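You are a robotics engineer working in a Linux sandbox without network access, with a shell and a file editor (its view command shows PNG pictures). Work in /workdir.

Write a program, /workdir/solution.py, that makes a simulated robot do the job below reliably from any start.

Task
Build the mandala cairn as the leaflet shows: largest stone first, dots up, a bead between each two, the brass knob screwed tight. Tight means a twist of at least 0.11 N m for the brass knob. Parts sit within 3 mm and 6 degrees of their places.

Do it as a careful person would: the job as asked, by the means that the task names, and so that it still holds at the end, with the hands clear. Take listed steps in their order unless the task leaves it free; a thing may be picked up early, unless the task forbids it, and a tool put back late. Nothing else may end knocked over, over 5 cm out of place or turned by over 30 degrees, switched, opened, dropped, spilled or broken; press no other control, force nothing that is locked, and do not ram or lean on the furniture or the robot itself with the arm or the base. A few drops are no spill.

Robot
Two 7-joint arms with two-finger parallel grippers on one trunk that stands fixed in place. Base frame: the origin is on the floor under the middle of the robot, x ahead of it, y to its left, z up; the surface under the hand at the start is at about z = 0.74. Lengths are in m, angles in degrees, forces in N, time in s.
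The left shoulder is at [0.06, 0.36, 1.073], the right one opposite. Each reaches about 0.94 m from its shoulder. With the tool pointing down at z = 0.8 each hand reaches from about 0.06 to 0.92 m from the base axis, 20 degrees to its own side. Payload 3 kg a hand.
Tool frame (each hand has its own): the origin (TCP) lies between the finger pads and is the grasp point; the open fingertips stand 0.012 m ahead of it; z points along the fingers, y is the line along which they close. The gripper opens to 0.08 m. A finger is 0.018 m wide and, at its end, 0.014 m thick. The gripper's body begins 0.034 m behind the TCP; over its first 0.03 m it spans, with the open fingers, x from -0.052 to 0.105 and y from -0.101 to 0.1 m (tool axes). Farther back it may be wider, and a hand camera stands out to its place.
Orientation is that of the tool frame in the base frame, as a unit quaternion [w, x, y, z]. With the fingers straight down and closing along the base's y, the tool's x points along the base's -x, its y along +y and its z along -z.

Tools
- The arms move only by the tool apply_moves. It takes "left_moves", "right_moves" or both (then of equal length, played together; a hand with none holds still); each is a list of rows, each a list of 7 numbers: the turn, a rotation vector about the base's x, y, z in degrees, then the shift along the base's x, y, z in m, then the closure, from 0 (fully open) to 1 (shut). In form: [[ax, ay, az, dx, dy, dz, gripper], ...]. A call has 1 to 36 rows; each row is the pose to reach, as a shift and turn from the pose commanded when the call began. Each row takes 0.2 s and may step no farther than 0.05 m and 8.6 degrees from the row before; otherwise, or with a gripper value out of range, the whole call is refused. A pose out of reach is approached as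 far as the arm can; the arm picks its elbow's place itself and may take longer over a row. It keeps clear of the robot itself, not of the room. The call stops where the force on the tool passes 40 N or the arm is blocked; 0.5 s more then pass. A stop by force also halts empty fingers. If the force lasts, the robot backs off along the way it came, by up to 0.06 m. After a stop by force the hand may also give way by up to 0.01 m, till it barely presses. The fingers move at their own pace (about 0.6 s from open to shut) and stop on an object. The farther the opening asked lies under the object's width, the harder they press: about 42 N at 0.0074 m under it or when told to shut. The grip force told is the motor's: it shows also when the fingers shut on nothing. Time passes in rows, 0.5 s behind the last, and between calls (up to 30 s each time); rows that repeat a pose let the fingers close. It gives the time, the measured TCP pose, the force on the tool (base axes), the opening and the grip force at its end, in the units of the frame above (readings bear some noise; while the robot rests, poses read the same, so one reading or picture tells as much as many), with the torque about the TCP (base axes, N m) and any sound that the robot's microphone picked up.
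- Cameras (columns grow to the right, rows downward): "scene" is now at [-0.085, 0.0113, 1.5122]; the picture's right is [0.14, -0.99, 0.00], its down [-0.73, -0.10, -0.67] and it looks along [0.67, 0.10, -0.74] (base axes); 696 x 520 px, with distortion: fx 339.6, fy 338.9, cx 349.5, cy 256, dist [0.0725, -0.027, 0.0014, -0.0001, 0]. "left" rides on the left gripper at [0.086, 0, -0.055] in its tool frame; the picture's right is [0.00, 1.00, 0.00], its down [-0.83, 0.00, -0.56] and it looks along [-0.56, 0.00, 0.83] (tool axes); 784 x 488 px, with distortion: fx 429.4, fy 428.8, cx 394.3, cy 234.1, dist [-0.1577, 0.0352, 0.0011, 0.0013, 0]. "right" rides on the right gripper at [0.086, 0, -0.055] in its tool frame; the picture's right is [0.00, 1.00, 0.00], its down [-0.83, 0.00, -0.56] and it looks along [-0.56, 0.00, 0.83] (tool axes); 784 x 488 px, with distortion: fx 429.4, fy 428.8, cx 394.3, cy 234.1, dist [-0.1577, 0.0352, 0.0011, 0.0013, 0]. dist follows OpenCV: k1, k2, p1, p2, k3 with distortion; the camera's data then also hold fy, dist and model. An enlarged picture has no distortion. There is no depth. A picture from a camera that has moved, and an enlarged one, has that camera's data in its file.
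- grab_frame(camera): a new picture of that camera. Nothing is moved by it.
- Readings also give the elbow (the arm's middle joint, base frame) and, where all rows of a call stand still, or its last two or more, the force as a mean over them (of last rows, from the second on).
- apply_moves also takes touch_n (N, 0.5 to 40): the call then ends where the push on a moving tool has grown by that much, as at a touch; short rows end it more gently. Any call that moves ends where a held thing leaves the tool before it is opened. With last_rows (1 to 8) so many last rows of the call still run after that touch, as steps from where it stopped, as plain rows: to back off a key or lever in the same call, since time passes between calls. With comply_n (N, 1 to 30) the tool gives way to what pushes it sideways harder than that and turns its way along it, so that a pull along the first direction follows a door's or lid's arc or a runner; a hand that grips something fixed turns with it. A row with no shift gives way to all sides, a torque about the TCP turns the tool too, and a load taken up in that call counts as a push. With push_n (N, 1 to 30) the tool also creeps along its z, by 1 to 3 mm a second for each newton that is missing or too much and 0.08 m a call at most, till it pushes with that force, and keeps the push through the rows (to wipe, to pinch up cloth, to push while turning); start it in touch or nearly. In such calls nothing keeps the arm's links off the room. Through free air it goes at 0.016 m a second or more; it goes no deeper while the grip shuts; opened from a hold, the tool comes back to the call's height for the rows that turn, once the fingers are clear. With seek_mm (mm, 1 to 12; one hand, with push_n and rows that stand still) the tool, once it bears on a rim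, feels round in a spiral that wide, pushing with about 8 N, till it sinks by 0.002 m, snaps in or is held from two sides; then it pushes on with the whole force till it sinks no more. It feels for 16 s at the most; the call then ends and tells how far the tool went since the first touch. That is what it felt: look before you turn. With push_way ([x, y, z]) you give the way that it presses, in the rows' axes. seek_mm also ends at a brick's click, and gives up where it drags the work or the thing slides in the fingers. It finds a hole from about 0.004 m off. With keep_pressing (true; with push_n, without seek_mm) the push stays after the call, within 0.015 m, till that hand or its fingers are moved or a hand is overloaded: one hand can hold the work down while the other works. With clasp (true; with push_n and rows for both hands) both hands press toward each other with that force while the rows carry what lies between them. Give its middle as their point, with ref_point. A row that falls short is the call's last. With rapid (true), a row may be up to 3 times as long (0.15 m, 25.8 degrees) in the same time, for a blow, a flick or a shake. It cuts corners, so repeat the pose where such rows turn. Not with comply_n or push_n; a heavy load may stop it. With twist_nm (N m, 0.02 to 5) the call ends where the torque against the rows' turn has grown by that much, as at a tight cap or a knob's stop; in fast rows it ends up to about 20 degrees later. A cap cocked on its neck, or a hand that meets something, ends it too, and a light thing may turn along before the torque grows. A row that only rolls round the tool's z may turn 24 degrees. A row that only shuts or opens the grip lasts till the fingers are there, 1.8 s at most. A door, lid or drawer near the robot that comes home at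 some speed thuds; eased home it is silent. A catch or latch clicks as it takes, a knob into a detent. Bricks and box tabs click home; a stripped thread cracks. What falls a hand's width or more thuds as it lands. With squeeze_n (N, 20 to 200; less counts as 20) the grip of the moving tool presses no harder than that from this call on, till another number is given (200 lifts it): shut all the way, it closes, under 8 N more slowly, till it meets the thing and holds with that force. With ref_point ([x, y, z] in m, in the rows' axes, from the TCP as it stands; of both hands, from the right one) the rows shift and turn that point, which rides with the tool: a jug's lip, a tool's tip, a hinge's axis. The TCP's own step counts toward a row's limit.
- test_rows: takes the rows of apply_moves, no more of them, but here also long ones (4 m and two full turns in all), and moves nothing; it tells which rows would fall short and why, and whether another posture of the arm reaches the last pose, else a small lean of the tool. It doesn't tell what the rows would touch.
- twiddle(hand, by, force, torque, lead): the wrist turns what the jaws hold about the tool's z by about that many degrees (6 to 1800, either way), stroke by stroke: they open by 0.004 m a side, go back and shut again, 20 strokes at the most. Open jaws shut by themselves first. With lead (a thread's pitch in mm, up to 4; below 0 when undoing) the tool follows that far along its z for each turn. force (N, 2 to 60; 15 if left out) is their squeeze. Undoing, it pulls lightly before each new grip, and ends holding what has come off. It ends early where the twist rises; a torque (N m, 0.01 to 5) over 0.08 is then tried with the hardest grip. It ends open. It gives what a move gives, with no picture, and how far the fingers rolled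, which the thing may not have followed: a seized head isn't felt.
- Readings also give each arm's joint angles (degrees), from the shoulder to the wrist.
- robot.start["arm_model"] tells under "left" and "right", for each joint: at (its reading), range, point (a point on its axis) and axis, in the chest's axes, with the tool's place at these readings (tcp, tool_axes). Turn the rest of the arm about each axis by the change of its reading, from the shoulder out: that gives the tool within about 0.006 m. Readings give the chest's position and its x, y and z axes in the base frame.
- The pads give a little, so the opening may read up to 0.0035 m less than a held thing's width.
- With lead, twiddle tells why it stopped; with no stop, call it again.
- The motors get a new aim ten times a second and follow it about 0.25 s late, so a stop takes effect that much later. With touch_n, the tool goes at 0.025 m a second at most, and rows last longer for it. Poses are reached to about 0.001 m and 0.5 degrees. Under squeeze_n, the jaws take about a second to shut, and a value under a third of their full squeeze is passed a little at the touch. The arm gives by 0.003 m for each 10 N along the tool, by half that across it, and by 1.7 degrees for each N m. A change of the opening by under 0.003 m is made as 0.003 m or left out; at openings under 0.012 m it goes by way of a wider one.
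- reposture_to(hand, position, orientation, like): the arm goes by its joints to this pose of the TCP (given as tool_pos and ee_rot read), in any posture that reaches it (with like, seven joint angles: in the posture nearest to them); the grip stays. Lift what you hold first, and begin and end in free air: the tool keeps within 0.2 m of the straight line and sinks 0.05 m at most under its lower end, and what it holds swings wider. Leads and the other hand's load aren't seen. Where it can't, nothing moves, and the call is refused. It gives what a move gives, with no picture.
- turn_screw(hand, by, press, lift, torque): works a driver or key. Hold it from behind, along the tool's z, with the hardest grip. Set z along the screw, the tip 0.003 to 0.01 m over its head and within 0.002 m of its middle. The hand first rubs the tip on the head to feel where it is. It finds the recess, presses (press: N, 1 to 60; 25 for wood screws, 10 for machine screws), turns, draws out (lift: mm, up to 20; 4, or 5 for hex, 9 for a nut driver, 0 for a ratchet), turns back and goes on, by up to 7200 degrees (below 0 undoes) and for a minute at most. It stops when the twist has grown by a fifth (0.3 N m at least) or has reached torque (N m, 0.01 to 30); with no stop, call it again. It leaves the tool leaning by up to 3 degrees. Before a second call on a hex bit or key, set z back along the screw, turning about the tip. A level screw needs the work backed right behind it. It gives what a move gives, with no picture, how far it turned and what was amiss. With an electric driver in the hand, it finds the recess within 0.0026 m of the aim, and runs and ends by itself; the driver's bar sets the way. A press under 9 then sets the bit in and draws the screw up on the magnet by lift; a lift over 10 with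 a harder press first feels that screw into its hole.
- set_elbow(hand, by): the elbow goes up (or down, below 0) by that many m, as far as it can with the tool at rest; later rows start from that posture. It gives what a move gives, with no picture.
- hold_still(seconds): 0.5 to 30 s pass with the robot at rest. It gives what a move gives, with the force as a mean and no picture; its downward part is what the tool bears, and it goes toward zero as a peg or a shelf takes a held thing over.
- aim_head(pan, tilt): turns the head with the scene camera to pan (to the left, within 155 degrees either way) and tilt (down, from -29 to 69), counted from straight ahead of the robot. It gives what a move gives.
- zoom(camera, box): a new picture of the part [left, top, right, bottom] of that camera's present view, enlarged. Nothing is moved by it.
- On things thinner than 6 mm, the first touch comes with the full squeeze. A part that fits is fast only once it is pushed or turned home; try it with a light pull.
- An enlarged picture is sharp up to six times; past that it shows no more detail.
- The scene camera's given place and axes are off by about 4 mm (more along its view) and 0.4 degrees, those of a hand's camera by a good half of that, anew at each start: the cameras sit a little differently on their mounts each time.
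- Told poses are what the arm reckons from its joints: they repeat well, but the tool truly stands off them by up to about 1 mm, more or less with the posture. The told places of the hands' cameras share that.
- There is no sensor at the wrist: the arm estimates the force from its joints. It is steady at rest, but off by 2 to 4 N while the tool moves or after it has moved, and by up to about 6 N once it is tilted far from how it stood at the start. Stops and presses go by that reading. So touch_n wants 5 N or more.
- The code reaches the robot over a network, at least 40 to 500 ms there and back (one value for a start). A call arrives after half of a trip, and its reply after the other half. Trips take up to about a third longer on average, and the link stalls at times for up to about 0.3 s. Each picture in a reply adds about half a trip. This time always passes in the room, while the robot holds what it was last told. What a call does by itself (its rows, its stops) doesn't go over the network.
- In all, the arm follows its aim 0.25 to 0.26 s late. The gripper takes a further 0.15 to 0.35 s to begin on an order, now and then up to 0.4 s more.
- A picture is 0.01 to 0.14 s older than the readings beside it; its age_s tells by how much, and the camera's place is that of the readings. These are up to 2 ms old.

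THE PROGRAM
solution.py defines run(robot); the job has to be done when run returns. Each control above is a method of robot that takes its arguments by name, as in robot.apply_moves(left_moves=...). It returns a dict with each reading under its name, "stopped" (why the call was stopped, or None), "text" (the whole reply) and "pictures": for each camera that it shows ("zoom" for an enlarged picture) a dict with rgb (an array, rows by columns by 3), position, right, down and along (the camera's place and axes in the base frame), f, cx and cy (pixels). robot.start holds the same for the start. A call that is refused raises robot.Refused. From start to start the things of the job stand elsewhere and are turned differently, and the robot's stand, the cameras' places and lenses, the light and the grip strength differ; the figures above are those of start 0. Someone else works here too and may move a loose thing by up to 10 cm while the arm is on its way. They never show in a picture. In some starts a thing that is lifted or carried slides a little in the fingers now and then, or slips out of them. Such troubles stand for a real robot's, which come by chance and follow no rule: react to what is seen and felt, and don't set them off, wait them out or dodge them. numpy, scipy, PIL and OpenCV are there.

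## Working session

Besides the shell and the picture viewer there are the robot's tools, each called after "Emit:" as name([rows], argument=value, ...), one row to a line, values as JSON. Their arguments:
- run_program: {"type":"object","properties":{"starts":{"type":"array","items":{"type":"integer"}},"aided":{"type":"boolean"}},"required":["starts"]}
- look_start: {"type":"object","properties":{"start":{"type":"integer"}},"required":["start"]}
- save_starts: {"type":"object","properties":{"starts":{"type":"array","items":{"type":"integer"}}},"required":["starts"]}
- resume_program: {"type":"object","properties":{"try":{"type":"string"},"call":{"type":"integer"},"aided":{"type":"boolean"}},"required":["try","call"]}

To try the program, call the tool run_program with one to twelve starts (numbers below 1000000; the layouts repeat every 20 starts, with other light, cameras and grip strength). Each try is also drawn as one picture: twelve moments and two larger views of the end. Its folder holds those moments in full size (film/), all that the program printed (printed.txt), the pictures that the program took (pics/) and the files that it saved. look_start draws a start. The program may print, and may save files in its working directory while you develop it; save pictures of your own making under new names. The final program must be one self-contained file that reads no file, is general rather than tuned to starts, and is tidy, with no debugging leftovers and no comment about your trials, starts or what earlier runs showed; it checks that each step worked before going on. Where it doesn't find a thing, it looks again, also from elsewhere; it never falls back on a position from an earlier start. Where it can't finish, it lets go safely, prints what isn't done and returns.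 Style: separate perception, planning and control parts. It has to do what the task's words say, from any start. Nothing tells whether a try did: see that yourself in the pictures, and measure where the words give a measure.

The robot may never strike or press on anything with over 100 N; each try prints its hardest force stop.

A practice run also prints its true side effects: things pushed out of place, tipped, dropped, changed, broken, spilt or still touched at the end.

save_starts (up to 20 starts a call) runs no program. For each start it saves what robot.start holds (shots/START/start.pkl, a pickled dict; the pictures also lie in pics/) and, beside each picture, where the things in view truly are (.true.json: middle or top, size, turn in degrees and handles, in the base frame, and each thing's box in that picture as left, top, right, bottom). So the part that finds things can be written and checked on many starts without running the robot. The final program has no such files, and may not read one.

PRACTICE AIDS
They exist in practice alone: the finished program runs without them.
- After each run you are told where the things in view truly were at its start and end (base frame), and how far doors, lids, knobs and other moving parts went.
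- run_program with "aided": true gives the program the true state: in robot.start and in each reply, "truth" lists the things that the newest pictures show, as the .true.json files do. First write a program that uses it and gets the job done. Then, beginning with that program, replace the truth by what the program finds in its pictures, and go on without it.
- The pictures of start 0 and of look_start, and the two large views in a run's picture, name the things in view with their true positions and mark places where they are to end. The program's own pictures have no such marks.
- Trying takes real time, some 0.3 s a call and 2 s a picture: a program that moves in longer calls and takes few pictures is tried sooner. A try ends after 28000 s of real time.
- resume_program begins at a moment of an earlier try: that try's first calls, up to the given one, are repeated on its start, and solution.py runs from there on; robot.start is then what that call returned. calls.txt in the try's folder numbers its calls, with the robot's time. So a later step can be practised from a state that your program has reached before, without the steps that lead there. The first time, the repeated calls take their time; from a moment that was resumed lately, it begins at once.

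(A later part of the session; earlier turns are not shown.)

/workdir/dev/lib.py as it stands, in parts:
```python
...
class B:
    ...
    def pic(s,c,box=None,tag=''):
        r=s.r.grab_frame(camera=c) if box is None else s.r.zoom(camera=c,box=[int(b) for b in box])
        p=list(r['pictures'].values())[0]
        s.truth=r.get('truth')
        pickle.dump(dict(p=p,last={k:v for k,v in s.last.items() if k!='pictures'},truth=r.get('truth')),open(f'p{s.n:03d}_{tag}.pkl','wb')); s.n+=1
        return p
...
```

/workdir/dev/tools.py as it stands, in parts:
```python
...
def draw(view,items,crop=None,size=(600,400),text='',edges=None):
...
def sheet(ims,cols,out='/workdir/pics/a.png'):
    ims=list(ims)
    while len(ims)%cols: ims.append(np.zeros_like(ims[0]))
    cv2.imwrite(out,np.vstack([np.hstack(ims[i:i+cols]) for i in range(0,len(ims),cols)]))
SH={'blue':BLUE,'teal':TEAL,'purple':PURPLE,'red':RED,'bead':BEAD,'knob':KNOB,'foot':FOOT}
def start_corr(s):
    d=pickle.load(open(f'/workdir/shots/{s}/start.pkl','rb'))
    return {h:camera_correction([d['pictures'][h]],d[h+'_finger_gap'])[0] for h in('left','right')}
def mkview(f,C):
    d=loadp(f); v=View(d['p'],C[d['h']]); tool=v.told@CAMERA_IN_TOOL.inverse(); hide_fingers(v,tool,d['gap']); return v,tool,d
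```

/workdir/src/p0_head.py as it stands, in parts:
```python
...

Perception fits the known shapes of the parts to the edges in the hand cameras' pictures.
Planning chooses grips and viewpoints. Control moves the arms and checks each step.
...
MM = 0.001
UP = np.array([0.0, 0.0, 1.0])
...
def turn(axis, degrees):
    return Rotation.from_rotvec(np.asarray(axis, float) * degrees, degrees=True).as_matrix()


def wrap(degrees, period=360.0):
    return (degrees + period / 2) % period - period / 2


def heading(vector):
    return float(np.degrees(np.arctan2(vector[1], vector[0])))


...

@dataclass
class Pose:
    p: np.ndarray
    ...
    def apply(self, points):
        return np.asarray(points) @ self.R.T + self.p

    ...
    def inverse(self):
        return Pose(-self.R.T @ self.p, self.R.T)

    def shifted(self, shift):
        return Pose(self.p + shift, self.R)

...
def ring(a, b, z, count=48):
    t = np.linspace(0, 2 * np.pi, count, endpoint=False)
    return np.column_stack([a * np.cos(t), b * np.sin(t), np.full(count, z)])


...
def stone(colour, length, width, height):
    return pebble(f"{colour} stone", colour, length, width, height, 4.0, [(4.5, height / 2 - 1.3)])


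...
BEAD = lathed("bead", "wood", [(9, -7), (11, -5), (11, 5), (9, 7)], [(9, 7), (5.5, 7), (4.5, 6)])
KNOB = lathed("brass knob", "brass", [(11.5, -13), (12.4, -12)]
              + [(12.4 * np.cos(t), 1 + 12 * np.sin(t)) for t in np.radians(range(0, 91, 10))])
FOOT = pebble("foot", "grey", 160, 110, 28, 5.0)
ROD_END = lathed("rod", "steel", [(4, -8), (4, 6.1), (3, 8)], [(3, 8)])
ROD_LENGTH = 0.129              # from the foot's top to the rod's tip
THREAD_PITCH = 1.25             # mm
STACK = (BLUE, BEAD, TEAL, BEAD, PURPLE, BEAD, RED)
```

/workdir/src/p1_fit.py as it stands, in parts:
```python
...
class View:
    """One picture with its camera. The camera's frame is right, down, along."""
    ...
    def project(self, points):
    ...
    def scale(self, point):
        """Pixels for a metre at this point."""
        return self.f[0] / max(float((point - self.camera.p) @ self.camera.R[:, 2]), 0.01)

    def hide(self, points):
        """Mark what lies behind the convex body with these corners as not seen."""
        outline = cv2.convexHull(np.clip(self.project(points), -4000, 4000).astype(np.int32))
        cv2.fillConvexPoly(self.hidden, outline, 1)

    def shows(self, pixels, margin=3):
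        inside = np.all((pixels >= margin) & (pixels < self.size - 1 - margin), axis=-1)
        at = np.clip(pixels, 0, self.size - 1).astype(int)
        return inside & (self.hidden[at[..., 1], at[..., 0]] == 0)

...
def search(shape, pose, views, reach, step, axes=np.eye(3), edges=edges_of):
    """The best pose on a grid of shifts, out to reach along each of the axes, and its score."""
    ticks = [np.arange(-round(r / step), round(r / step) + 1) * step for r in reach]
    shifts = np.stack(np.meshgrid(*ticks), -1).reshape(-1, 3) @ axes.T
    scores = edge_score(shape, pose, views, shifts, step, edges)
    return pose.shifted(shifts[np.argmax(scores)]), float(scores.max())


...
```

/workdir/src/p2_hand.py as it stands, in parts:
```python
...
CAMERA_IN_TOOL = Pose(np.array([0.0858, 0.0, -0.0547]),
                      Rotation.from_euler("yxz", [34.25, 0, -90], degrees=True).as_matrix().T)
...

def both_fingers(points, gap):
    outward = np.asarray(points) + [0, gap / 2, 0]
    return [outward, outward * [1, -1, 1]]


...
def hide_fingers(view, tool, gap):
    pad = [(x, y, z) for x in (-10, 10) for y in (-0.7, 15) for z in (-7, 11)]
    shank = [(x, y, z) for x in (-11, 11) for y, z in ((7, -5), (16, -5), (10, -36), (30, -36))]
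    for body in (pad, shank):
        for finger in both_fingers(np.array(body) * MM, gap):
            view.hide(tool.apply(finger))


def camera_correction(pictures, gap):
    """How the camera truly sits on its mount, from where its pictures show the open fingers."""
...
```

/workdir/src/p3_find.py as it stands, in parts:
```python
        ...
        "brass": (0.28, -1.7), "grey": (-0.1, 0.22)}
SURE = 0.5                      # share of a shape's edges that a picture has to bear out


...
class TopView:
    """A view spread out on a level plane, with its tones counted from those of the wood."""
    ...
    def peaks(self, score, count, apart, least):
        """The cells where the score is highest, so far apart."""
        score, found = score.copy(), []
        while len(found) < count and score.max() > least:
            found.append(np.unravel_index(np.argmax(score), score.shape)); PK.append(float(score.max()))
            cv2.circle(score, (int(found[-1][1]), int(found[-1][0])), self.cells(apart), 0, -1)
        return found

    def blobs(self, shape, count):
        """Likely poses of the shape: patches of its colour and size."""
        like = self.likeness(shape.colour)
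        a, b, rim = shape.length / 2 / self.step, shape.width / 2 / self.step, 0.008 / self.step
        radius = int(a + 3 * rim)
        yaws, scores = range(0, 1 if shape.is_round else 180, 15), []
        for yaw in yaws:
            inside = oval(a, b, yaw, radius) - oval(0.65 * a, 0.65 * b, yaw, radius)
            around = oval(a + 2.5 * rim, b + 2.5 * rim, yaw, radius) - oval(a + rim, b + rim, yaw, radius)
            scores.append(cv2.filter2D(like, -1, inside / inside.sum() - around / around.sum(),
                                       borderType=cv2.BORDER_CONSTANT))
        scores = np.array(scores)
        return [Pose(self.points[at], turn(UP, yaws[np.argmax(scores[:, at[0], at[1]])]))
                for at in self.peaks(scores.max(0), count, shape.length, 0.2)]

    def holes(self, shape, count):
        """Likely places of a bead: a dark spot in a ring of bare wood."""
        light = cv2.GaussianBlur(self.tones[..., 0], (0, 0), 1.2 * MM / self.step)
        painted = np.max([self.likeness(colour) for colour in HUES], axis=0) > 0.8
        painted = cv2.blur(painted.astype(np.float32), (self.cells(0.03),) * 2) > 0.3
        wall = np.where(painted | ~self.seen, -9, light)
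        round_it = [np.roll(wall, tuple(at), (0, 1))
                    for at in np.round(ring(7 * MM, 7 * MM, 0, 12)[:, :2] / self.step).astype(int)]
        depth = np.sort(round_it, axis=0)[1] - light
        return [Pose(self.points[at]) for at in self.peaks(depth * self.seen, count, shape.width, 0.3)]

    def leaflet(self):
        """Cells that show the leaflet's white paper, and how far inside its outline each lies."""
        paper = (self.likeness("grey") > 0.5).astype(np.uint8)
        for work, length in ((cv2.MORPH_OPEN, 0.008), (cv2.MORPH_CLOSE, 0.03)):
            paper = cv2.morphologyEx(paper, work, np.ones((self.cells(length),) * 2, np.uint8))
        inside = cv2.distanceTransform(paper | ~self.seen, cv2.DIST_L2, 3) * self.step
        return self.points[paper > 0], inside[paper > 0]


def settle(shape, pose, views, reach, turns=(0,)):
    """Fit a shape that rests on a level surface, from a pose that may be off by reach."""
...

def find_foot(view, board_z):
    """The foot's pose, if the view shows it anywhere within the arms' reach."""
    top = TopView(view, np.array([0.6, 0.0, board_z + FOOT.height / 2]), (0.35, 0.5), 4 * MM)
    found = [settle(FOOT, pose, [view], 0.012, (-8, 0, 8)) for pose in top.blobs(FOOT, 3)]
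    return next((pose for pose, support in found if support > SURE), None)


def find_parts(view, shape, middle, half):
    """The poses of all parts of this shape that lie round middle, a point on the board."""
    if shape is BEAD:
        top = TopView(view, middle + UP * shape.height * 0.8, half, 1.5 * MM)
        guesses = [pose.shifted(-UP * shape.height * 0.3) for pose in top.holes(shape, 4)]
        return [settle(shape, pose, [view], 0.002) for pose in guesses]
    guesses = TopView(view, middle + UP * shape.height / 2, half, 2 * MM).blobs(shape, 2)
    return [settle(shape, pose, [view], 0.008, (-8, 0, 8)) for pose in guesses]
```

```bash
cd /workdir; python3 - <<'E'
s=open('src/p3_find.py').read()
s=s.replace("; PK.append(float(score.max()))","")
s=s.replace("count, shape.length, 0.2)","count, shape.length, 0.4)").replace("count, shape.width, 0.3)","count, shape.width, 0.5)")
s=s.replace('''SURE = 0.5                      # share of a shape's edges that a picture has to bear out
''','')
s=s.replace('''        """Likely poses of the shape: patches of its colour and size."""''','''        """Likely poses of the shape: patches of its size whose border has its colour."""''')
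s=s[:s.index("def find_foot(")]+'''def find_foot(view, board_z):
    """The foot's pose, if the view shows it anywhere within the arms' reach."""
    top = TopView(view, np.array([0.6, 0.0, board_z + FOOT.height / 2]), (0.35, 0.5), 4 * MM)
    found = [settle(FOOT, pose, [view], 0.012, (-8, 0, 8)) for pose in top.blobs(FOOT, 2)]
    return next((pose for pose, support in found if support > 0.8), None)


def find_parts(view, shape, middle, half):
    """The poses of all parts of this shape that lie round middle, a point on the board."""
    if shape is BEAD:
        top = TopView(view, middle + UP * shape.height * 0.8, half, 1.5 * MM)
        return [settle(shape, pose.shifted(-UP * shape.height * 0.3), [view], 0.002)[0]
                for pose in top.holes(shape, 3)]
    top = TopView(view, middle + UP * shape.height / 2, half, 2 * MM)
    found = [settle(shape, pose, [view], 0.008, (-8, 0, 8)) for pose in top.blobs(shape, 2)]
    return [pose for pose, support in found if support > 0.65][:1]


def find_leaflet(view, middle, half):
    """Points on the leaflet's face, which leans back from its lower edge."""
    points, inside = TopView(view, middle, half, 4 * MM).paper()
    return points + np.outer(np.minimum(2.5 * inside, 0.3), UP)


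def find_tip(views, tip):
    """The top of the rod, from close pictures of the place where it is expected."""
    pose, _ = search(ROD_END, Pose(tip - UP * ROD_END.height / 2), views, [0.012, 0.012, 0.008], 1.3 * MM)
    pose, support = fit(ROD_END, pose, views, [0.003] * 3 + [0] * 3)
    return pose.p + UP * ROD_END.height / 2, support


def find_held(view, tool, shape, expected):
    """A part between the fingers, which may have slid and turned from where it is expected."""
    tried = []
    for twist in (0,) if shape.is_round else (0, -8, 8):
        for pitch in (0, -14, 14):
            pose = Pose(expected.p, turn(UP, twist) @ turn(tool.R[:, 1], pitch) @ expected.R)
            pose, score = search(shape, pose, [view], [0.009, 0.001, 0.009], 1 * MM, tool.R)
            tried.append((score - 0.002 * abs(pitch), pose))
    pose = max(tried, key=lambda found: found[0])[1]
    return fit(shape, pose, [view], [0.003] * 3 + [4, 4, 0 if shape.is_round else 4])


def find_seated(view, shape, seat):
    """A part on the rod at about this seat; it is free to stand higher and to be turned."""
    tried = [search(shape, Pose(seat.p, turn(UP, twist) @ seat.R), [view], [0.001, 0.001, 0.003], 1 * MM)
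             for twist in ((0,) if shape.is_round else (0, -6, 6, -12, 12))]
    pose = max(tried, key=lambda found: found[1])[0]
    return fit(shape, pose, [view], [0.001, 0.001, 0.002, 0, 0, 0 if shape.is_round else 6])
'''
s=s.replace('''    def leaflet(self):
        """Cells that show the leaflet's white paper, and how far inside its outline each lies."""''','''    def paper(self):
        """Cells that show white paper, and how far inside its outline each lies."""''')
open('src/p3_find.py','w').write(s)
E
cat > src/p4_plan.py <<'E'


# ======================================================================================
# Planning: what stands where, grips, viewpoints and paths
# ======================================================================================

LEFT, RIGHT = 1, -1
BOARD_GUESS = 0.749             # the work board's top, until the foot and the rod are measured
FULL_OPENING = 0.08
FINGERTIP = 0.012               # ahead of the TCP
PALM = 0.034                    # behind the TCP
GRIP_HEIGHT = 0.016             # of the TCP over the underside of a part
LOOK_HEIGHT = 0.045             # over the grip, for the last look at a part

# Tightening the knob drags the upper stones clockwise, so they are laid ahead by as much.
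HEAD_START = {"teal": 0.7, "purple": 1.7, "red": 3.0}


@dataclass
class Part:
    shape: Shape
    pose: Pose

    def outline(self):
        """Its widest ring, at the height of its top."""
        return self.pose.apply(ring(self.shape.length / 2, self.shape.width / 2, self.shape.height / 2))


@dataclass
class Site:
    """What is known of the work place. Each arm keeps its own side up to date."""
    foot: Pose
    threaded: int = 0
    loose: dict = field(default_factory=lambda: {LEFT: [], RIGHT: []})
    leaflet: dict = field(default_factory=lambda: {LEFT: np.zeros((0, 3)), RIGHT: np.zeros((0, 3))})

    @property
    def base(self):
        """The point on the board under the rod."""
        return self.foot.p - UP * FOOT.height / 2

    @property
    def tip(self):
        return self.base + UP * (FOOT.height + ROD_LENGTH)

    @property
    def travel_z(self):
        """The height at which a hand carries a part clear of everything on the board."""
        return self.tip[2] + 0.05

    def seat(self, index):
        """The place of the part with this number in the finished cairn."""
        shape = CAIRN[index]
        height = FOOT.height + sum(below.height for below in CAIRN[:index]) + shape.height / 2
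        return Part(shape, Pose(self.base + UP * height, self.foot.R))

    def stack(self):
        return [self.seat(index) for index in range(self.threaded)]

    def rod(self):
        return self.tip + np.vstack([ring(5 * MM, 5 * MM, z, 12) for z in (0, -ROD_LENGTH)])

    def wanted(self):
        """The shapes of which a part still lies loose."""
        return list({shape.name: shape for shape in CAIRN[self.threaded:]}.values())

    def obstacles(self, taken):
        """Points that a hand has to keep clear of while it takes this part."""
        others = [part for parts in self.loose.values() for part in parts
                  if np.linalg.norm(part.pose.p - taken.pose.p) > 0.012]
        others += [Part(FOOT, self.foot), *self.stack()]
        return np.vstack([part.outline() for part in others] + [self.rod(), *self.leaflet.values()])


def facing(yaw):
    """The tool's axes with the fingers down. At yaw 0 the camera is on the robot's side."""
    return turn(UP, yaw) @ np.diag([-1.0, 1.0, -1.0])


def wrist_yaw(axes, side):
    """The yaw of these tool axes, counted within the range that this arm's wrist covers."""
    return wrap(heading(-axes[:, 0]) + 70 * side) - 70 * side


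def at_height(pose, z):
    return pose.shifted(UP * (z - pose.p[2]))


def turned_about(pose, point, degrees):
    spin = turn(UP, degrees)
    return Pose(point + spin @ (pose.p - point), spin @ pose.R)


def angle_between(one, other):
    return float(np.degrees(Rotation.from_matrix(one.R @ other.R.T).magnitude()))


def path(start, goal, side, stride):
    """Poses on the straight way, both ends included, with the wrist turning the way that it can."""
    yaws = [wrist_yaw(pose.R, side) for pose in (start, goal)]
    leans = [Rotation.from_matrix(facing(yaw).T @ pose.R) for yaw, pose in zip(yaws, (start, goal))]
    lean = (leans[0].inv() * leans[1]).as_rotvec()
    turning = abs(yaws[1] - yaws[0]) + np.degrees(np.linalg.norm(lean))
    steps = int(np.ceil(max(np.linalg.norm(goal.p - start.p) / stride, turning / 8.4, 1)))
    return [Pose(start.p + t * (goal.p - start.p), facing(yaws[0] + t * (yaws[1] - yaws[0]))
                 @ (leans[0] * Rotation.from_rotvec(t * lean)).as_matrix())
            for t in np.linspace(0, 1, steps + 1)]


def post(site, side):
    """Where a hand waits, clear of the other one, with its half of the board in view."""
    return Pose(site.base + [-0.13, 0.3 * side, 0.27], facing(0))


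def lookouts(site, side):
    """Further places to look from, for a part that is hidden or has strayed."""
    return [Pose(site.base + [x, y * side, 0.3], facing(yaw * side))
            for x, y, yaw in ((-0.02, 0.22, -50), (-0.22, 0.1, 0), (-0.03, 0.42, 0))]


def work_axes(site, side):
    """The tool's axes over the rod: the camera on the arm's own side, along the foot."""
    return facing(-90 * side + wrap(site.foot.yaw + 90 * side, 180))


def rod_viewpoints(site, side):
    """Two poses from which the camera sees the rod's tip past a part in the fingers."""
    axes = work_axes(site, side)
    return [Pose(site.tip + axes @ [-0.05, y, -0.05], axes) for y in (-0.045 * side, 0.045 * side)]


def stack_viewpoint(site, side):
    axes = work_axes(site, side)
    return Pose(site.tip + axes @ [0.035, 0, -0.05], axes)


def tool_for(site, side, shape, in_hand, underside_z):
    """The tool pose that holds the part level, in line with the rod and turned like the foot."""
    middle = np.append(site.tip[:2], underside_z + shape.height / 2)
    yaw = site.foot.yaw + HEAD_START.get(shape.colour, 0)
    choices = [Pose(middle, turn(UP, yaw + half_turn)) @ in_hand.inverse() for half_turn in (0, 180)]
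    return min(choices, key=lambda tool: abs(wrist_yaw(tool.R, side) + 90 * side))


def clearance(tool, opening, obstacles):
    """The least room beside the hand while it comes straight down to this pose."""
    x, y, z = tool.inverse().apply(obstacles).T
    # fingertips, shanks, body and camera: from x to x, half width along y, foremost z
    boxes = ((-0.009, 0.009, opening / 2 + 0.014, FINGERTIP), (-0.011, 0.011, opening / 2 + 0.028, -0.014),
             (-0.032, 0.032, 0.102, -PALM), (-0.055, 0.115, 0.045, -0.045))
    room = 1.0
    for back, front, half_width, foremost in boxes:
        beside = np.maximum(np.maximum(back - x, x - front), np.abs(y) - half_width)
        room = min(room, beside[z < foremost + 0.003].min(initial=1.0))
    return room


@dataclass
class Grip:
    tool: Pose
    opening: float
    width: float
    room: float


def plan_grip(part, side, obstacles, liked_yaw):
    """A grip from above: across a stone if there is room for it, else aslant."""
    shape = part.shape
    place = part.pose.p + UP * (GRIP_HEIGHT - shape.height / 2)
    choices = []
    for turned in range(0, 360, 15):
        slant = 0 if shape.is_round else wrap(turned, 180)
        axes = facing(turned + (liked_yaw if shape.is_round else part.pose.yaw))
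        yaw = wrist_yaw(axes, side)
        width = np.hypot(shape.length * np.sin(np.radians(slant)), shape.width * np.cos(np.radians(slant)))
        for spare in (0.024, 0.012):
            opening = min(width + spare, FULL_OPENING)
            if opening - width >= 0.007 and abs(yaw + 70 * side) <= 140:
                room = clearance(Pose(place, axes), opening, obstacles)
                cost = (400 * max(0.007 - room, 0) + 0.06 * abs(slant) + 40 * (0.024 - opening + width)
                        + abs(yaw - liked_yaw) / 200)
                choices.append((cost, Grip(Pose(place, axes), opening, width, room)))
    return min(choices, key=lambda choice: choice[0])[1]
E
sed -i 's/^STACK = (BLUE, BEAD, TEAL, BEAD, PURPLE, BEAD, RED)/CAIRN = (BLUE, BEAD, TEAL, BEAD, PURPLE, BEAD, RED, KNOB)       # from the bottom up/' src/p0_head.py
sed -i 's/^@dataclass\nclass Shape/X/' src/p0_head.py
python3 - <<'E'
s=open('/workdir/src/p0_head.py').read()
s=s.replace("@dataclass\nclass Shape:","@dataclass(eq=False)\nclass Shape:")
open('/workdir/src/p0_head.py','w').write(s)
E
cat > src/p5_arm.py <<'E'


# ======================================================================================
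# Control: the arms
# ======================================================================================

class Trouble(Exception):
    """A step did not work. It can be tried again."""


class Slipped(Trouble):
    """The part has left the fingers."""


class Link:
    """The robot's controls and its latest readings."""

    def __init__(self, robot):
        self.robot, self.readings = robot, robot.start

    def call(self, control, **arguments):
        reply = getattr(self.robot, control)(**arguments)
        if "left_tool_pos" in reply:
            self.readings = reply
        return reply

    def play(self, paths, **options):
        """Move arms along their paths together. Tells why they stopped short, if they did."""
        length = max(map(len, paths.values()))
        for first in range(0, length - 1, 20):
            rows = {f"{arm.name}_moves": [arm.row(poses[min(first, len(poses) - 1)],
                                                  poses[min(step, len(poses) - 1)])
                                          for step in range(first + 1, min(first + 21, length + 1))]
                    for arm, poses in paths.items()}
            stopped = self.call("apply_moves", **rows, **options)["stopped"]
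            if stopped:
                return stopped
        return None


class Arm:
    """One arm with its gripper and camera."""

    def __init__(self, link, side):
        self.link, self.side = link, side
        self.name = "left" if side == LEFT else "right"
        self.lens = View(link.readings["pictures"][self.name])
        self.correction = None
        self.closure = 0.0
        self.load = None            # the part in the fingers, with its pose in the tool's frame

    def reading(self, name):
        return self.link.readings[f"{self.name}_{name}"]

    @property
    def tool(self):
        w, x, y, z = self.reading("ee_rot")
        return Pose(np.array(self.reading("tool_pos")), Rotation.from_quat([x, y, z, w]).as_matrix())

    @property
    def gap(self):
        return self.reading("finger_gap")

    def row(self, start, pose):
        turning = Rotation.from_matrix(pose.R @ start.R.T).as_rotvec(degrees=True)
        return [float(value) for value in (*turning, *(pose.p - start.p), self.closure)]

    def check_load(self, stopped=None):
        if self.load and ("left the tool" in (stopped or "") or self.gap < 0.6 * self.load.shape.width):
            name, self.load = self.load.shape.name, None
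            raise Slipped(f"the {name} slipped out of the fingers")

    def advance(self, goal, stride=0.04, start=None, **options):
        """Move toward the goal; a touch may end the move before it."""
        stopped = self.link.play({self: path(start or self.tool, goal, self.side, stride)}, **options)
        self.check_load(stopped)
        return stopped

    def is_at(self, goal):
        return np.linalg.norm(self.tool.p - goal.p) < 0.004 and angle_between(self.tool, goal) < 3

    def move(self, goal, stride=0.04, start=None):
        """Go to the goal through free air."""
        stopped = self.advance(goal, stride, start)
        if not stopped and not self.is_at(goal):
            stopped = self.advance(goal, stride)
        if stopped or not self.is_at(goal):
            raise Trouble(f"the {self.name} hand did not get to {np.round(goal.p, 3)}: {stopped}")

    def rise(self, z):
        if self.tool.p[2] < z - 0.01:
            self.move(at_height(self.tool, z))

    def stay(self, rows, **options):
        self.check_load(self.link.play({self: [self.tool] * rows}, **options))

    def set_opening(self, opening):
        """The fingers go to this opening during the next move."""
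        self.closure = float(np.clip(1 - opening / FULL_OPENING, 0, 1))

    def shut(self):
        self.closure = 1.0
        self.stay(5, squeeze_n=40)

    def let_go(self, spare=0.024):
        self.load = None
        self.set_opening(self.gap + spare)
        self.stay(4)

    def twist(self, degrees, torque):
        """Turn what stands between the fingers clockwise. Tells whether the torque was reached."""
        reply = self.link.call("twiddle", hand=self.name, by=degrees, force=25, torque=torque,
                               lead=THREAD_PITCH)
        self.set_opening(self.gap)
        return "twist" in (reply["stopped"] or "")

    def picture(self, box=None):
        if box is None:
            return self.link.call("grab_frame", camera=self.name)["pictures"][self.name]
        return self.link.call("zoom", camera=self.name, box=box)["pictures"]["zoom"]

    def calibrate(self, pictures):
        correction, support = camera_correction(pictures, self.gap)
        if support > 0.5:
            self.correction = correction

    def view_of(self, picture):
        view = View(picture, self.correction)
        hide_fingers(view, tool_of(view), self.gap)
        return view

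    def look(self):
        return self.view_of(self.picture())

    def look_closely(self, points, margin):
        """An enlarged view of these points and so much round them."""
        self.lens.camera = self.tool @ CAMERA_IN_TOOL
        pixels, size = self.lens.project(points), self.lens.size
        border = margin * self.lens.scale(points.mean(0))
        low, high = np.maximum(pixels.min(0) - border, 0), np.minimum(pixels.max(0) + border, size)
        half = size / 2 * np.clip(np.max((high - low) / size), 0.18, 1)
        middle = np.clip((low + high) / 2, half, size - half)
        return self.view_of(self.picture([int(edge) for edge in (*(middle - half), *(middle + half))]))
E
python3 - <<'E'
s=open('/workdir/src/p2_hand.py').read()
s=s.replace('''def both_fingers(''','''def tool_of(view):
    """The tool's pose when its camera took the view; steadier than the arm's own reading."""
    return view.told @ CAMERA_IN_TOOL.inverse()


def both_fingers(''',1)
open('/workdir/src/p2_hand.py','w').write(s)
E
cat > src/p6_build.py <<'E'


# ======================================================================================
# Control: the job, step by step
# ======================================================================================

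class GiveUp(Exception):
    """The job cannot be finished."""


class Builder:
    def __init__(self, robot):
        self.link = Link(robot)
        self.arms = {side: Arm(self.link, side) for side in (LEFT, RIGHT)}
        self.active = self.arms[LEFT]
        self.site = None
        self.taken_at = None        # the tool's pose where the present load was picked up

    def say(self, text):
        print(f"{self.link.readings['time']:6.1f} s  {text}")

    # ---------------------------------------------------------------- looking round

    def find_foot_from_head(self, first=None):
        """Look for the foot with the head's camera, turning the head until it shows."""
        board_z = self.site.base[2] if self.site else BOARD_GUESS
        foot = find_foot(View(first), board_z) if first else None
        for pan, tilt in ((0, 48), (20, 48), (-20, 48), (0, 62)):
            if foot:
                break
            self.link.call("aim_head", pan=pan, tilt=tilt)
            foot = find_foot(View(self.link.call("grab_frame", camera="scene")["pictures"]["scene"]), board_z)
        return foot

    def spread_arms(self):
        """Take both hands back and outward, so that they hide nothing from the head."""
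        self.link.play({arm: path(arm.tool, Pose(np.array([0.4, 0.42 * side, 1.05]), facing(0)), side, 0.04)
                        for side, arm in self.arms.items()})

    def go_to_posts(self):
        for arm in self.arms.values():
            arm.rise(self.site.travel_z)
            if not arm.load:
                arm.set_opening(FULL_OPENING)
        away = {arm: path(arm.tool, post(self.site, side), side, 0.04)
                for side, arm in self.arms.items() if not arm.is_at(post(self.site, side))}
        stopped = self.link.play(away) if away else None
        self.active.check_load(stopped)
        if stopped:
            raise Trouble(f"the hands did not get to their posts: {stopped}")

    def get_bearings(self):
        """Find the foot, calibrate the hands' cameras, and measure the rod."""
        start = self.link.readings["pictures"]
        foot = self.find_foot_from_head(start["scene"])
        if not foot:
            self.spread_arms()
            foot = self.find_foot_from_head()
        if not foot:
            raise GiveUp("the cairn's foot is not to be seen")
        self.site = Site(foot)
        self.go_to_posts()
        views = {}
        for arm in self.arms.values():
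            picture = arm.picture()
            arm.calibrate([start[arm.name], picture])
            views[arm] = arm.view_of(picture)
        self.site.foot = settle(FOOT, foot, list(views.values()), 0.024)[0]
        for arm, view in views.items():
            self.note_parts(arm.side, view)
        self.measure_rod(self.active)

    def find_foot_again(self):
        self.say("the foot is not where it was")
        self.go_to_posts()
        foot = self.find_foot_from_head()
        if not foot:
            raise Trouble("the cairn's foot is not to be seen")
        self.site.foot = foot
        self.go_to_posts()
        views = [self.without_stack(arm.look()) for arm in self.arms.values()]
        self.site.foot = settle(FOOT, foot, views, 0.024)[0]

    def without_stack(self, view):
        for part in self.site.stack():
            view.hide(part.pose.apply(part.shape.hull * 1.12))
        view.hide(self.site.rod())
        return view

    def foot_in(self, view):
        """The foot as the view shows it, if it still stands where it did."""
        foot, support = settle(FOOT, self.site.foot, [self.without_stack(view)], 0.005)
        return foot if support > 0.5 else None

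    def note_parts(self, side, view, half=(0.17, 0.24)):
        site = self.site
        middle = site.base + [-0.02, (half[1] - 0.02) * side, 0]
        site.loose[side] = [Part(shape, pose) for shape in site.wanted()
                            for pose in find_parts(self.without_stack(view), shape, middle, half)]
        site.leaflet[side] = find_leaflet(view, site.base + [0.2, 0.18 * side, 0], (0.1, 0.24))

    def survey(self, arm):
        """Look at this arm's half of the board from its post."""
        self.go_to_posts()
        view = arm.look()
        if not self.foot_in(view):
            self.find_foot_again()
            view = arm.look()
        self.note_parts(arm.side, view)

    def search_for(self, shape):
        """Find a part of this shape, and the arm on whose side it lies."""
        def known(arm):
            return [part for part in self.site.loose[arm.side] if part.shape is shape]

        arms = sorted(self.arms.values(), key=lambda arm: (not known(arm), arm is not self.active))
        for arm in arms:
            self.survey(arm)
            if known(arm):
                return arm, known(arm)[0]
        for arm in arms:
            for lookout in lookouts(self.site, arm.side):
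                arm.move(lookout)
                self.note_parts(arm.side, arm.look(), (0.24, 0.3))
                if known(arm):
                    return arm, known(arm)[0]
            self.go_to_posts()
        raise GiveUp(f"no {shape.name} is to be seen")

    def measure_rod(self, arm):
        """Measure the rod's tip from two sides, with the camera of the hand that is to work on it."""
        for _ in range(3):
            views = []
            for viewpoint in rod_viewpoints(self.site, arm.side):
                arm.move(viewpoint)
                views.append(arm.look_closely(self.site.tip - UP * np.array([[0], [0.016]]), 0.016))
            tip, support = find_tip(views, self.site.tip)
            self.say(f"rod {np.round(tip, 4)} support {support:.2f}")  # DEBUG
            if support > 0.5:
                self.site.foot = self.site.foot.shifted(tip - self.site.tip)
                return
            self.find_foot_again()
        raise Trouble("the rod's tip is not to be seen")

    # ---------------------------------------------------------------- picking up

    def look_at(self, arm, part):
        """A last, close look at a part before the hand goes down to it."""
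        view = arm.look()
        middle = np.append(part.pose.p[:2], self.site.base[2])
        near = [pose for pose in find_parts(view, part.shape, middle, (0.09, 0.09))
                if np.linalg.norm(pose.p - part.pose.p) < 0.012]
        if not near:
            raise Trouble(f"the {part.shape.name} is no longer where it lay")
        return Part(part.shape, near[0])

    def measure_load(self, arm):
        """See how the part lies in the fingers. Returns the tool's pose at that look."""
        shape, expected = arm.load.shape, arm.tool @ arm.load.pose
        view = arm.look_closely(expected.apply(shape.hull), 0.012)
        tool = tool_of(view)
        pose, support = find_held(view, tool, shape, tool @ arm.load.pose)
        arm.check_load()
        self.say(f"held {shape.name} {np.round(tool.inverse().apply(pose.p) * 1000, 1)} at {np.round(pose.p, 4)} yaw {wrap(pose.yaw - tool.yaw, 180):.1f} abs {wrap(pose.yaw - self.site.foot.yaw, 180):.1f} tilt {pose.tilt:.1f} support {support:.2f} gap {arm.gap}")  # DEBUG
        if support < 0.4:
            raise Trouble(f"the {shape.name} does not show between the fingers")
        arm.load = Part(shape, tool.inverse() @ pose)
        return tool

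    def pick_up(self, shape):
        arm, part = self.search_for(shape)
        self.active = arm
        grip = plan_grip(part, arm.side, self.site.obstacles(part), -60 * arm.side)
        self.say(f"take {shape.name} {np.round(part.pose.p, 3)} {part.pose.yaw:.0f} with {arm.name} yaw {wrist_yaw(grip.tool.R, arm.side):.0f} opening {grip.opening:.3f} width {grip.width:.3f} room {grip.room:.3f}")  # DEBUG
        if grip.room < -0.002:
            raise Trouble(f"there is no room to take the {shape.name}")
        arm.set_opening(grip.opening)
        arm.move(at_height(grip.tool, self.site.travel_z))
        arm.move(grip.tool.shifted(UP * LOOK_HEIGHT))

        seen = self.look_at(arm, part)
        twist = 0 if shape.is_round else wrap(seen.pose.yaw - part.pose.yaw, 180)
        tool = turned_about(grip.tool, part.pose.p, twist).shifted(seen.pose.p - part.pose.p)
        arm.move(tool.shifted(UP * 0.03))
        arm.advance(tool, 0.005, touch_n=10)
        if arm.tool.p[2] > tool.p[2] + 0.003:
            raise Trouble(f"the fingers met something over the {shape.name}")
        arm.shut()
        self.taken_at = arm.tool
        axes = turn(UP, tool.yaw) if shape.is_round else seen.pose.R
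        arm.load = Part(shape, tool.inverse() @ Pose(seen.pose.p, axes))
        if not shape.width - 0.005 < arm.gap < grip.width + 0.003:
            raise Trouble(f"the fingers did not shut on the {shape.name} as they should")
        self.measure_load(arm)
        arm.rise(self.site.travel_z)
        return arm

    def put_back(self, arm):
        """Set a part down where it was picked up, and leave the hand open above it."""
        try:
            if arm.load and np.linalg.norm(arm.tool.p - self.taken_at.p) > 0.01:
                arm.rise(self.site.travel_z)
                arm.move(at_height(self.taken_at, self.site.travel_z))
                arm.move(self.taken_at.shifted(UP * 0.03))
                arm.advance(self.taken_at.shifted(-UP * 0.002), 0.005, touch_n=6)
        except Slipped as trouble:
            self.say(trouble)
        arm.let_go()
        arm.rise(self.site.travel_z)

    # ---------------------------------------------------------------- threading

    def over_rod(self, arm, underside_z):
        return tool_for(self.site, arm.side, arm.load.shape, arm.load.pose, underside_z)

    def line_up(self, arm):
        """Bring the part's hole just over the rod's tip."""
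        self.measure_rod(arm)
        arm.move(self.over_rod(arm, self.site.tip[2] + 0.018))
        for _ in range(3):
            tool, before = self.measure_load(arm), arm.load.pose
            if (tool @ before).tilt > 25:
                raise Trouble(f"the {arm.load.shape.name} hangs askew in the fingers")
            goal = self.over_rod(arm, self.site.tip[2] + 0.003)
            arm.move(goal, 0.01, start=tool)
            if np.linalg.norm((goal.p - tool.p)[:2]) < 0.002 and angle_between(goal, tool) < 4:
                break

    def slide_on(self, arm, underside_z):
        """Lower the part over the rod, giving way sideways, as far as the palm allows."""
        for attempt in range(4):
            self.line_up(arm)
            lowest = max(self.over_rod(arm, underside_z).p[2], self.site.tip[2] - PALM + 0.003)
            stopped = arm.advance(at_height(arm.tool, lowest), 0.0035, touch_n=12, comply_n=3)
            self.say(f"in {np.round(arm.tool.p, 4)} short {arm.tool.p[2] - lowest:.4f} {stopped} F {arm.reading('wrist_force')}")  # DEBUG
            if arm.tool.p[2] < lowest + 0.003:
                return
            self.say(f"the {arm.load.shape.name} caught on the rod")
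            arm.rise(self.site.travel_z)
        raise Trouble(f"the {arm.load.shape.name} does not go onto the rod")

    def thread(self, arm):
        """Thread a stone or a bead, turn it like the foot and let it slide to its seat."""
        shape, seat = arm.load.shape, self.site.seat(self.site.threaded).pose
        self.slide_on(arm, seat.p[2] - shape.height / 2 + 0.001)
        tool = self.measure_load(arm)
        held = tool @ arm.load.pose
        if np.linalg.norm((held.p - seat.p)[:2]) > 0.004 or not self.foot_in(self.view_past_load(arm)):
            raise Trouble(f"the {shape.name} is not round the rod")
        twist = wrap(seat.yaw + HEAD_START.get(shape.colour, 0) - held.yaw, 180)
        if not shape.is_round and abs(twist) > 0.8:
            arm.advance(turned_about(tool, held.p, twist), start=tool)
        arm.let_go()

    def view_past_load(self, arm):
        view = arm.look()
        view.hide((tool_of(view) @ arm.load.pose).apply(arm.load.shape.hull * 1.1))
        return view

    def look_at_stack(self, arm):
        arm.move(stack_viewpoint(self.site, arm.side))
        return arm.look()

    def is_seated(self, arm):
        """Whether the next part of the cairn is in its place."""
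        seat = self.site.seat(self.site.threaded)
        view = self.look_at_stack(arm)
        view.hide(self.site.rod()[:12].tolist() + (seat.pose.p + ring(0.005, 0.005, seat.shape.height / 2)).tolist())
        pose, support = find_seated(view, seat.shape, seat.pose)
        self.say(f"seated {seat.shape.name} {np.round((pose.p - seat.pose.p) * 1000, 1)} yaw {wrap(pose.yaw - seat.pose.yaw, 180):.1f} support {support:.2f}")  # DEBUG
        return support > 0.45

    # ---------------------------------------------------------------- the knob

    def start_knob(self, arm):
        """Set the knob on the rod's end and give it a first quarter turn under a light push."""
        tip = self.site.tip
        for _ in range(4):
            self.line_up(arm)
            stopped = arm.advance(at_height(arm.tool, self.over_rod(arm, self.site.tip[2] - 0.009).p[2]),
                                  0.0015, touch_n=7, comply_n=3)
            knob = arm.tool @ arm.load.pose
            self.say(f"knob in {np.round(arm.tool.p, 4)} depth {self.site.tip[2] - knob.p[2] + KNOB.height / 2:.4f} {stopped} F {arm.reading('wrist_force')}")  # DEBUG
            if knob.p[2] - KNOB.height / 2 < self.site.tip[2] - 0.0035:
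                break
            self.say("the knob caught on the rod")
            arm.rise(self.site.travel_z)
        else:
            raise Trouble("the knob does not go onto the rod")
        arm.stay(4, push_n=6)
        tool = arm.tool
        poses = [turned_about(tool, (tool @ arm.load.pose).p, by) for by in np.linspace(0, -90, 12)]
        arm.check_load(self.link.play({arm: poses}, push_n=6))
        arm.let_go(0.014)

    def reach_round_knob(self, arm, room):
        """Centre the open fingers on the knob, their tips this far over the top stone."""
        underside = self.site.seat(len(CAIRN) - 1).pose.p - UP * KNOB.height / 2
        arm.move(Pose(underside + UP * (FINGERTIP + room), facing(wrist_yaw(arm.tool.R, arm.side))))

    def tighten_knob(self, arm):
        """Run the knob down lightly, then twist it well past the torque that counts as tight."""
        for _ in range(8):
            self.reach_round_knob(arm, 0.008)
            bears = arm.twist(720, 0.06)
            if bears:
                self.reach_round_knob(arm, 0.004)
                if arm.twist(60, 0.15) or arm.twist(30, 0.125):
                    arm.twist(30, 0.17)
                    return
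        raise GiveUp("the knob does not get tight")

    # ---------------------------------------------------------------- the whole job

    def add_part(self):
        """Fetch the next part and put it in its place, beginning anew whenever a step fails."""
        shape = CAIRN[self.site.threaded]
        for _ in range(12):
            try:
                arm = self.pick_up(shape)
                if shape is KNOB:
                    self.start_knob(arm)
                    self.tighten_knob(arm)
                    arm.rise(self.site.travel_z)
                else:
                    self.thread(arm)
                seated = self.is_seated(arm)
                self.site.threaded += 1
                self.say(f"the {shape.name} is in its place" if seated else "NOT SEEN SEATED")
                return
            except Trouble as trouble:
                self.say(trouble)
                self.put_back(self.active)
        raise GiveUp(f"the {shape.name} could not be put in its place")

    def build(self):
        self.get_bearings()
        foot = self.foot_in(self.look_at_stack(self.active))
        self.say(f"foot {np.round(self.site.foot.p, 4)} {self.site.foot.yaw:.1f} close {foot and (np.round(foot.p, 4), foot.yaw)}")  # DEBUG
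        if foot:
            self.site.foot = Pose(self.site.foot.p, foot.R)
        while self.site.threaded < len(CAIRN):
            self.add_part()
        self.go_to_posts()
        self.say("the cairn is built and the knob is tight")

    def give_up(self, reason):
        left = CAIRN[self.site.threaded:] if self.site else CAIRN
        self.say(f"giving up: {reason}. Not done: {', '.join(shape.name for shape in left)}")
        if self.site:
            self.put_back(self.active)
            self.go_to_posts()


def run(robot):
    builder = Builder(robot)
    try:
        builder.build()
    except (GiveUp, Trouble, robot.Refused) as reason:
        try:
            builder.give_up(reason)
        except (Trouble, robot.Refused) as trouble:
            builder.say(f"the hands could not be taken clear: {trouble}")
E
cat > dev/t10.py <<'E'
exec(open('/workdir/dev/tools.py').read())
C=start_corr(0); site=Site(Pose(np.array([.613,.109,.763]),turn(UP,-90)))
print('held')
for f in sorted(glob.glob('runs/007_start0/p*_overz.pkl')+glob.glob('runs/007_start0/p*_in.pkl')):
    v,tool,d=mkview(f,C); sh=[s for k,s in SH.items() if k in f][0]; t0=time.time()
    p0=Pose(tool.p+UP*(sh.height/2-.016+0.004)+tool.R[:,0]*.003,turn(UP,tool.yaw+3))
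    p,s=find_held(v,tool,sh,p0)
    print(f[-20:],(tool.inverse().apply(p.p)*1000).round(1),((p.p-site.tip)*1000).round(1),round(wrap(p.yaw-tool.yaw),1),round(p.tilt,1),round(s,2),round(time.time()-t0,2))
print('seated')
for i,f in enumerate(sorted(glob.glob('runs/007_start0/p*_done.pkl'))):
    for k in (i,i+1):
        v,tool,d=mkview(f,C); seat=site.seat(k)
        v.hide(site.rod()[:12].tolist() + (seat.pose.p + ring(0.005, 0.005, seat.shape.height / 2)).tolist())
        p,s=find_seated(v,seat.shape,seat.pose); print(f[-20:],k,((p.p-seat.pose.p)*1000).round(1),round(wrap(p.yaw+90,180),1),round(s,2),end=' | ')
    print()
print('tip')
for f in sorted(glob.glob('runs/007_start0/p*_tipz.pkl')):
    v,tool,d=mkview(f,C); t0=time.time(); t,s=find_tip([v],site.tip); print(f[-20:],((t-site.tip)*1000).round(1),round(s,2),round(time.time()-t0,2))
E
python3 dev/t10.py
```

```text
held
p013_0blue_overz.pkl [0.4 0.1 5.3] [ 0.5  1.1 18.1] 0.2 1.0 0.66 0.23
t0/p014_0blue_in.pkl [-1.5  2.  10. ] [  2.   -1.5 -42.3] 5.3 0.8 0.54 0.17
p021_1bead_overz.pkl [0.7 0.1 9.2] [ 0.7  1.  15.6] 3.0 0.4 0.89 0.24
t0/p022_1bead_in.pkl [-7.  -0.3  1.1] [ -0.5  -7.1 -32.9] 3.0 0.7 0.41 0.14
p029_2teal_overz.pkl [-0.2  0.1  6.9] [-0.2  0.5 17.4] 0.2 1.0 0.79 0.23
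t0/p030_2teal_in.pkl [-1.3 -0.1 10.5] [  0.4   1.3 -42.2] -0.2 3.1 0.74 0.18
p037_3bead_overz.pkl [-0.   0.1  8.8] [-0.7  0.5 14.8] 3.0 0.6 0.96 0.2
t0/p038_3bead_in.pkl [-0.2  0.   9.1] [ -0.1   0.5 -41. ] 3.0 0.1 0.7 0.13
48_4purple_overz.pkl [0.9 0.1 6.6] [ 0.3  0.8 17.2] -0.5 1.3 0.56 0.24
/p049_4purple_in.pkl [ 0.2 -0.   8. ] [ -0.2   0.6 -40.2] -0.7 1.3 0.76 0.2
p056_5bead_overz.pkl [0.7 0.1 9.1] [ 0.4  0.8 14.6] 3.0 0.2 0.9 0.21
t0/p057_5bead_in.pkl [ 1.3 -0.   8.8] [ -0.3   1.  -35.7] 3.0 1.3 0.71 0.11
/p064_6red_overz.pkl [0.5 0.  7.6] [ 0.   0.2 16.3] -0.3 1.1 0.84 0.22
rt0/p065_6red_in.pkl [0.4 0.1 7.9] [ -0.3   0.  -19.9] 0.1 1.1 0.77 0.17
p072_7knob_overz.pkl [0.1 0.1 1.7] [-0.2 -0.1 21.8] 3.0 2.6 0.97 0.13
rt0/p073_knob_in.pkl [ 0.5 -0.1  1.5] [-0.1  0.4  8. ] 3.0 1.5 0.88 0.07
seated
/p015_0blue_done.pkl 0 [-0.   1.  -1.4] 0.6 0.9 | /p015_0blue_done.pkl 1 [-1.7  1.4 -3.9] -0.0 0.57 | 
/p023_1bead_done.pkl 1 [-0.2  1.4  1.3] 0.0 0.82 | /p023_1bead_done.pkl 2 [ 0.  -1.   1.6] -12.7 0.39 | 
/p031_2teal_done.pkl 2 [ 0.9 -0.1 -0.7] -0.3 0.93 | /p031_2teal_done.pkl 3 [ 0.5  0.7 -0.6] -0.0 0.52 | 
/p039_3bead_done.pkl 3 [ 0.3 -0.9  2.1] 0.0 0.94 | /p039_3bead_done.pkl 4 [-1.2 -1.2 -3.7] 13.8 0.28 | 
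050_4purple_done.pkl 4 [-0.2  1.1 -0.6] -0.2 0.94 | 050_4purple_done.pkl 5 [ 0.7  1.5 -1.6] 0.0 0.45 | 
/p058_5bead_done.pkl 5 [-0.1  1.2  0.8] 0.0 0.88 | /p058_5bead_done.pkl 6 [-0.1 -0.3 -1.4] -5.6 0.26 | 
0/p066_6red_done.pkl 6 [-0.3  0.   0.2] -1.0 0.97 | 0/p066_6red_done.pkl 7 [-0.4 -0.8 -5. ] 0.0 0.45 | 
tip
/p012_0blue_tipz.pkl [-1.  -0.3 -2.2] 0.97 0.28
/p020_1bead_tipz.pkl [-1.1 -0.6 -2. ] 0.97 0.24
/p028_2teal_tipz.pkl [0.2 1.  0.5] 0.98 0.24
/p036_3bead_tipz.pkl [0.5 0.5 0.6] 0.99 0.2
047_4purple_tipz.pkl [-1.1 -0.3 -1.5] 0.97 0.23
/p055_5bead_tipz.pkl [-0.9 -0.3 -1.5] 0.98 0.23
0/p063_6red_tipz.pkl [0.1 0.5 0.7] 0.99 0.26
/p071_7knob_tipz.pkl [0.  0.6 1.1] 0.98 0.23
```

```bash
cd /workdir; python3 - <<'E'
s=open('src/p3_find.py').read()
a=s.index("def find_held("); b=s.index("def find_seated(")
s=s[:a]+'''def find_held(view, tool, shape, expected):
    """A part between the fingers, which may have slid and turned from where it is expected."""
    doubt = [0.003] * 3 + [4, 4, 0 if shape.is_round else 4]
    tried = []
    for twist in (0,) if shape.is_round else (0, -8, 8):
        for pitch in (0, -14, 14):
            pose = Pose(expected.p, turn(UP, twist) @ turn(tool.R[:, 1], pitch) @ expected.R)
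            pose, score = search(shape, pose, [view], [0.009, 0.001, 0.009], 1 * MM, tool.R)
            tried.append((score - 0.002 * abs(pitch), pose))
    stayed = fit(shape, expected, [view], doubt)
    slid = fit(shape, max(tried, key=lambda found: found[0])[1], [view], doubt)
    return slid if slid[1] > stayed[1] + 0.03 else stayed


'''+s[b:]
open('src/p3_find.py','w').write(s)
E
cat > dev/t11.py <<'E'
exec(open('/workdir/dev/tools.py').read())
C=start_corr(0); site=Site(Pose(np.array([.613,.109,.763]),turn(UP,-90))); ims=[]
for f in sorted(glob.glob('runs/007_start0/p*_overz.pkl')+glob.glob('runs/007_start0/p*_in.pkl')):
    v,tool,d=mkview(f,C); sh=[s for k,s in SH.items() if k in f][0]; t0=time.time()
    p0=Pose(tool.p+UP*(sh.height/2-.016),turn(UP,tool.yaw))
    p,s=find_held(v,tool,sh,p0)
    print(f[-20:],(tool.inverse().apply(p.p)*1000).round(1),((p.p-site.tip)*1000).round(1),round(wrap(p.yaw-tool.yaw),1),round(p.tilt,1),round(s,2),round(time.time()-t0,2))
    if any(k in f for k in ('blue','1bead','purple')): ims.append(draw(v,[(sh,p)],1.15,(600,480),f[-20:]))
sheet(ims,3)
E
python3 dev/t11.py
```

```text
p013_0blue_overz.pkl [0.4 0.1 5.3] [ 0.4  1.1 18.1] 0.2 1.0 0.66 0.24
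t0/p014_0blue_in.pkl [ 0.4 -0.1  6.2] [ -0.    0.4 -38.5] 0.0 0.9 0.78 0.21
p021_1bead_overz.pkl [0.6 0.1 9.2] [ 0.7  0.9 15.5] -0.0 0.4 0.89 0.23
t0/p022_1bead_in.pkl [0.8 0.  9.2] [ -0.1   0.9 -40.8] 0.0 1.2 0.64 0.13
p029_2teal_overz.pkl [-0.2  0.1  6.9] [-0.2  0.5 17.4] 0.1 0.9 0.77 0.25
t0/p030_2teal_in.pkl [-0.4  0.1  7.1] [  0.2   0.4 -38.7] 0.3 1.6 0.78 0.21
p037_3bead_overz.pkl [0.  0.1 8.7] [-0.7  0.5 14.8] -0.0 0.7 0.95 0.27
t0/p038_3bead_in.pkl [-0.1  0.   9. ] [ -0.1   0.4 -41. ] -0.0 0.2 0.69 0.15
48_4purple_overz.pkl [0.9 0.1 6.7] [ 0.3  0.8 17.2] -0.6 1.3 0.57 0.24
/p049_4purple_in.pkl [ 0.3 -0.1  7.9] [ -0.3   0.7 -40.1] -1.0 1.9 0.79 0.19
p056_5bead_overz.pkl [0.7 0.1 9.1] [ 0.4  0.8 14.6] 0.0 0.2 0.88 0.2
t0/p057_5bead_in.pkl [1.2 0.  8.9] [ -0.3   1.  -35.8] -0.0 1.1 0.68 0.14
/p064_6red_overz.pkl [ 0.5 -0.   7.6] [ 0.   0.2 16.3] -0.3 1.0 0.84 0.22
rt0/p065_6red_in.pkl [0.4 0.1 7.9] [ -0.3   0.1 -20. ] 0.0 1.0 0.78 0.16
p072_7knob_overz.pkl [-0.1  0.1  1.9] [-0.2  0.1 21.7] 0.0 2.9 1.0 0.14
rt0/p073_knob_in.pkl [ 0.5 -0.   1.5] [-0.2  0.4  8. ] 0.0 1.4 0.85 0.09
```

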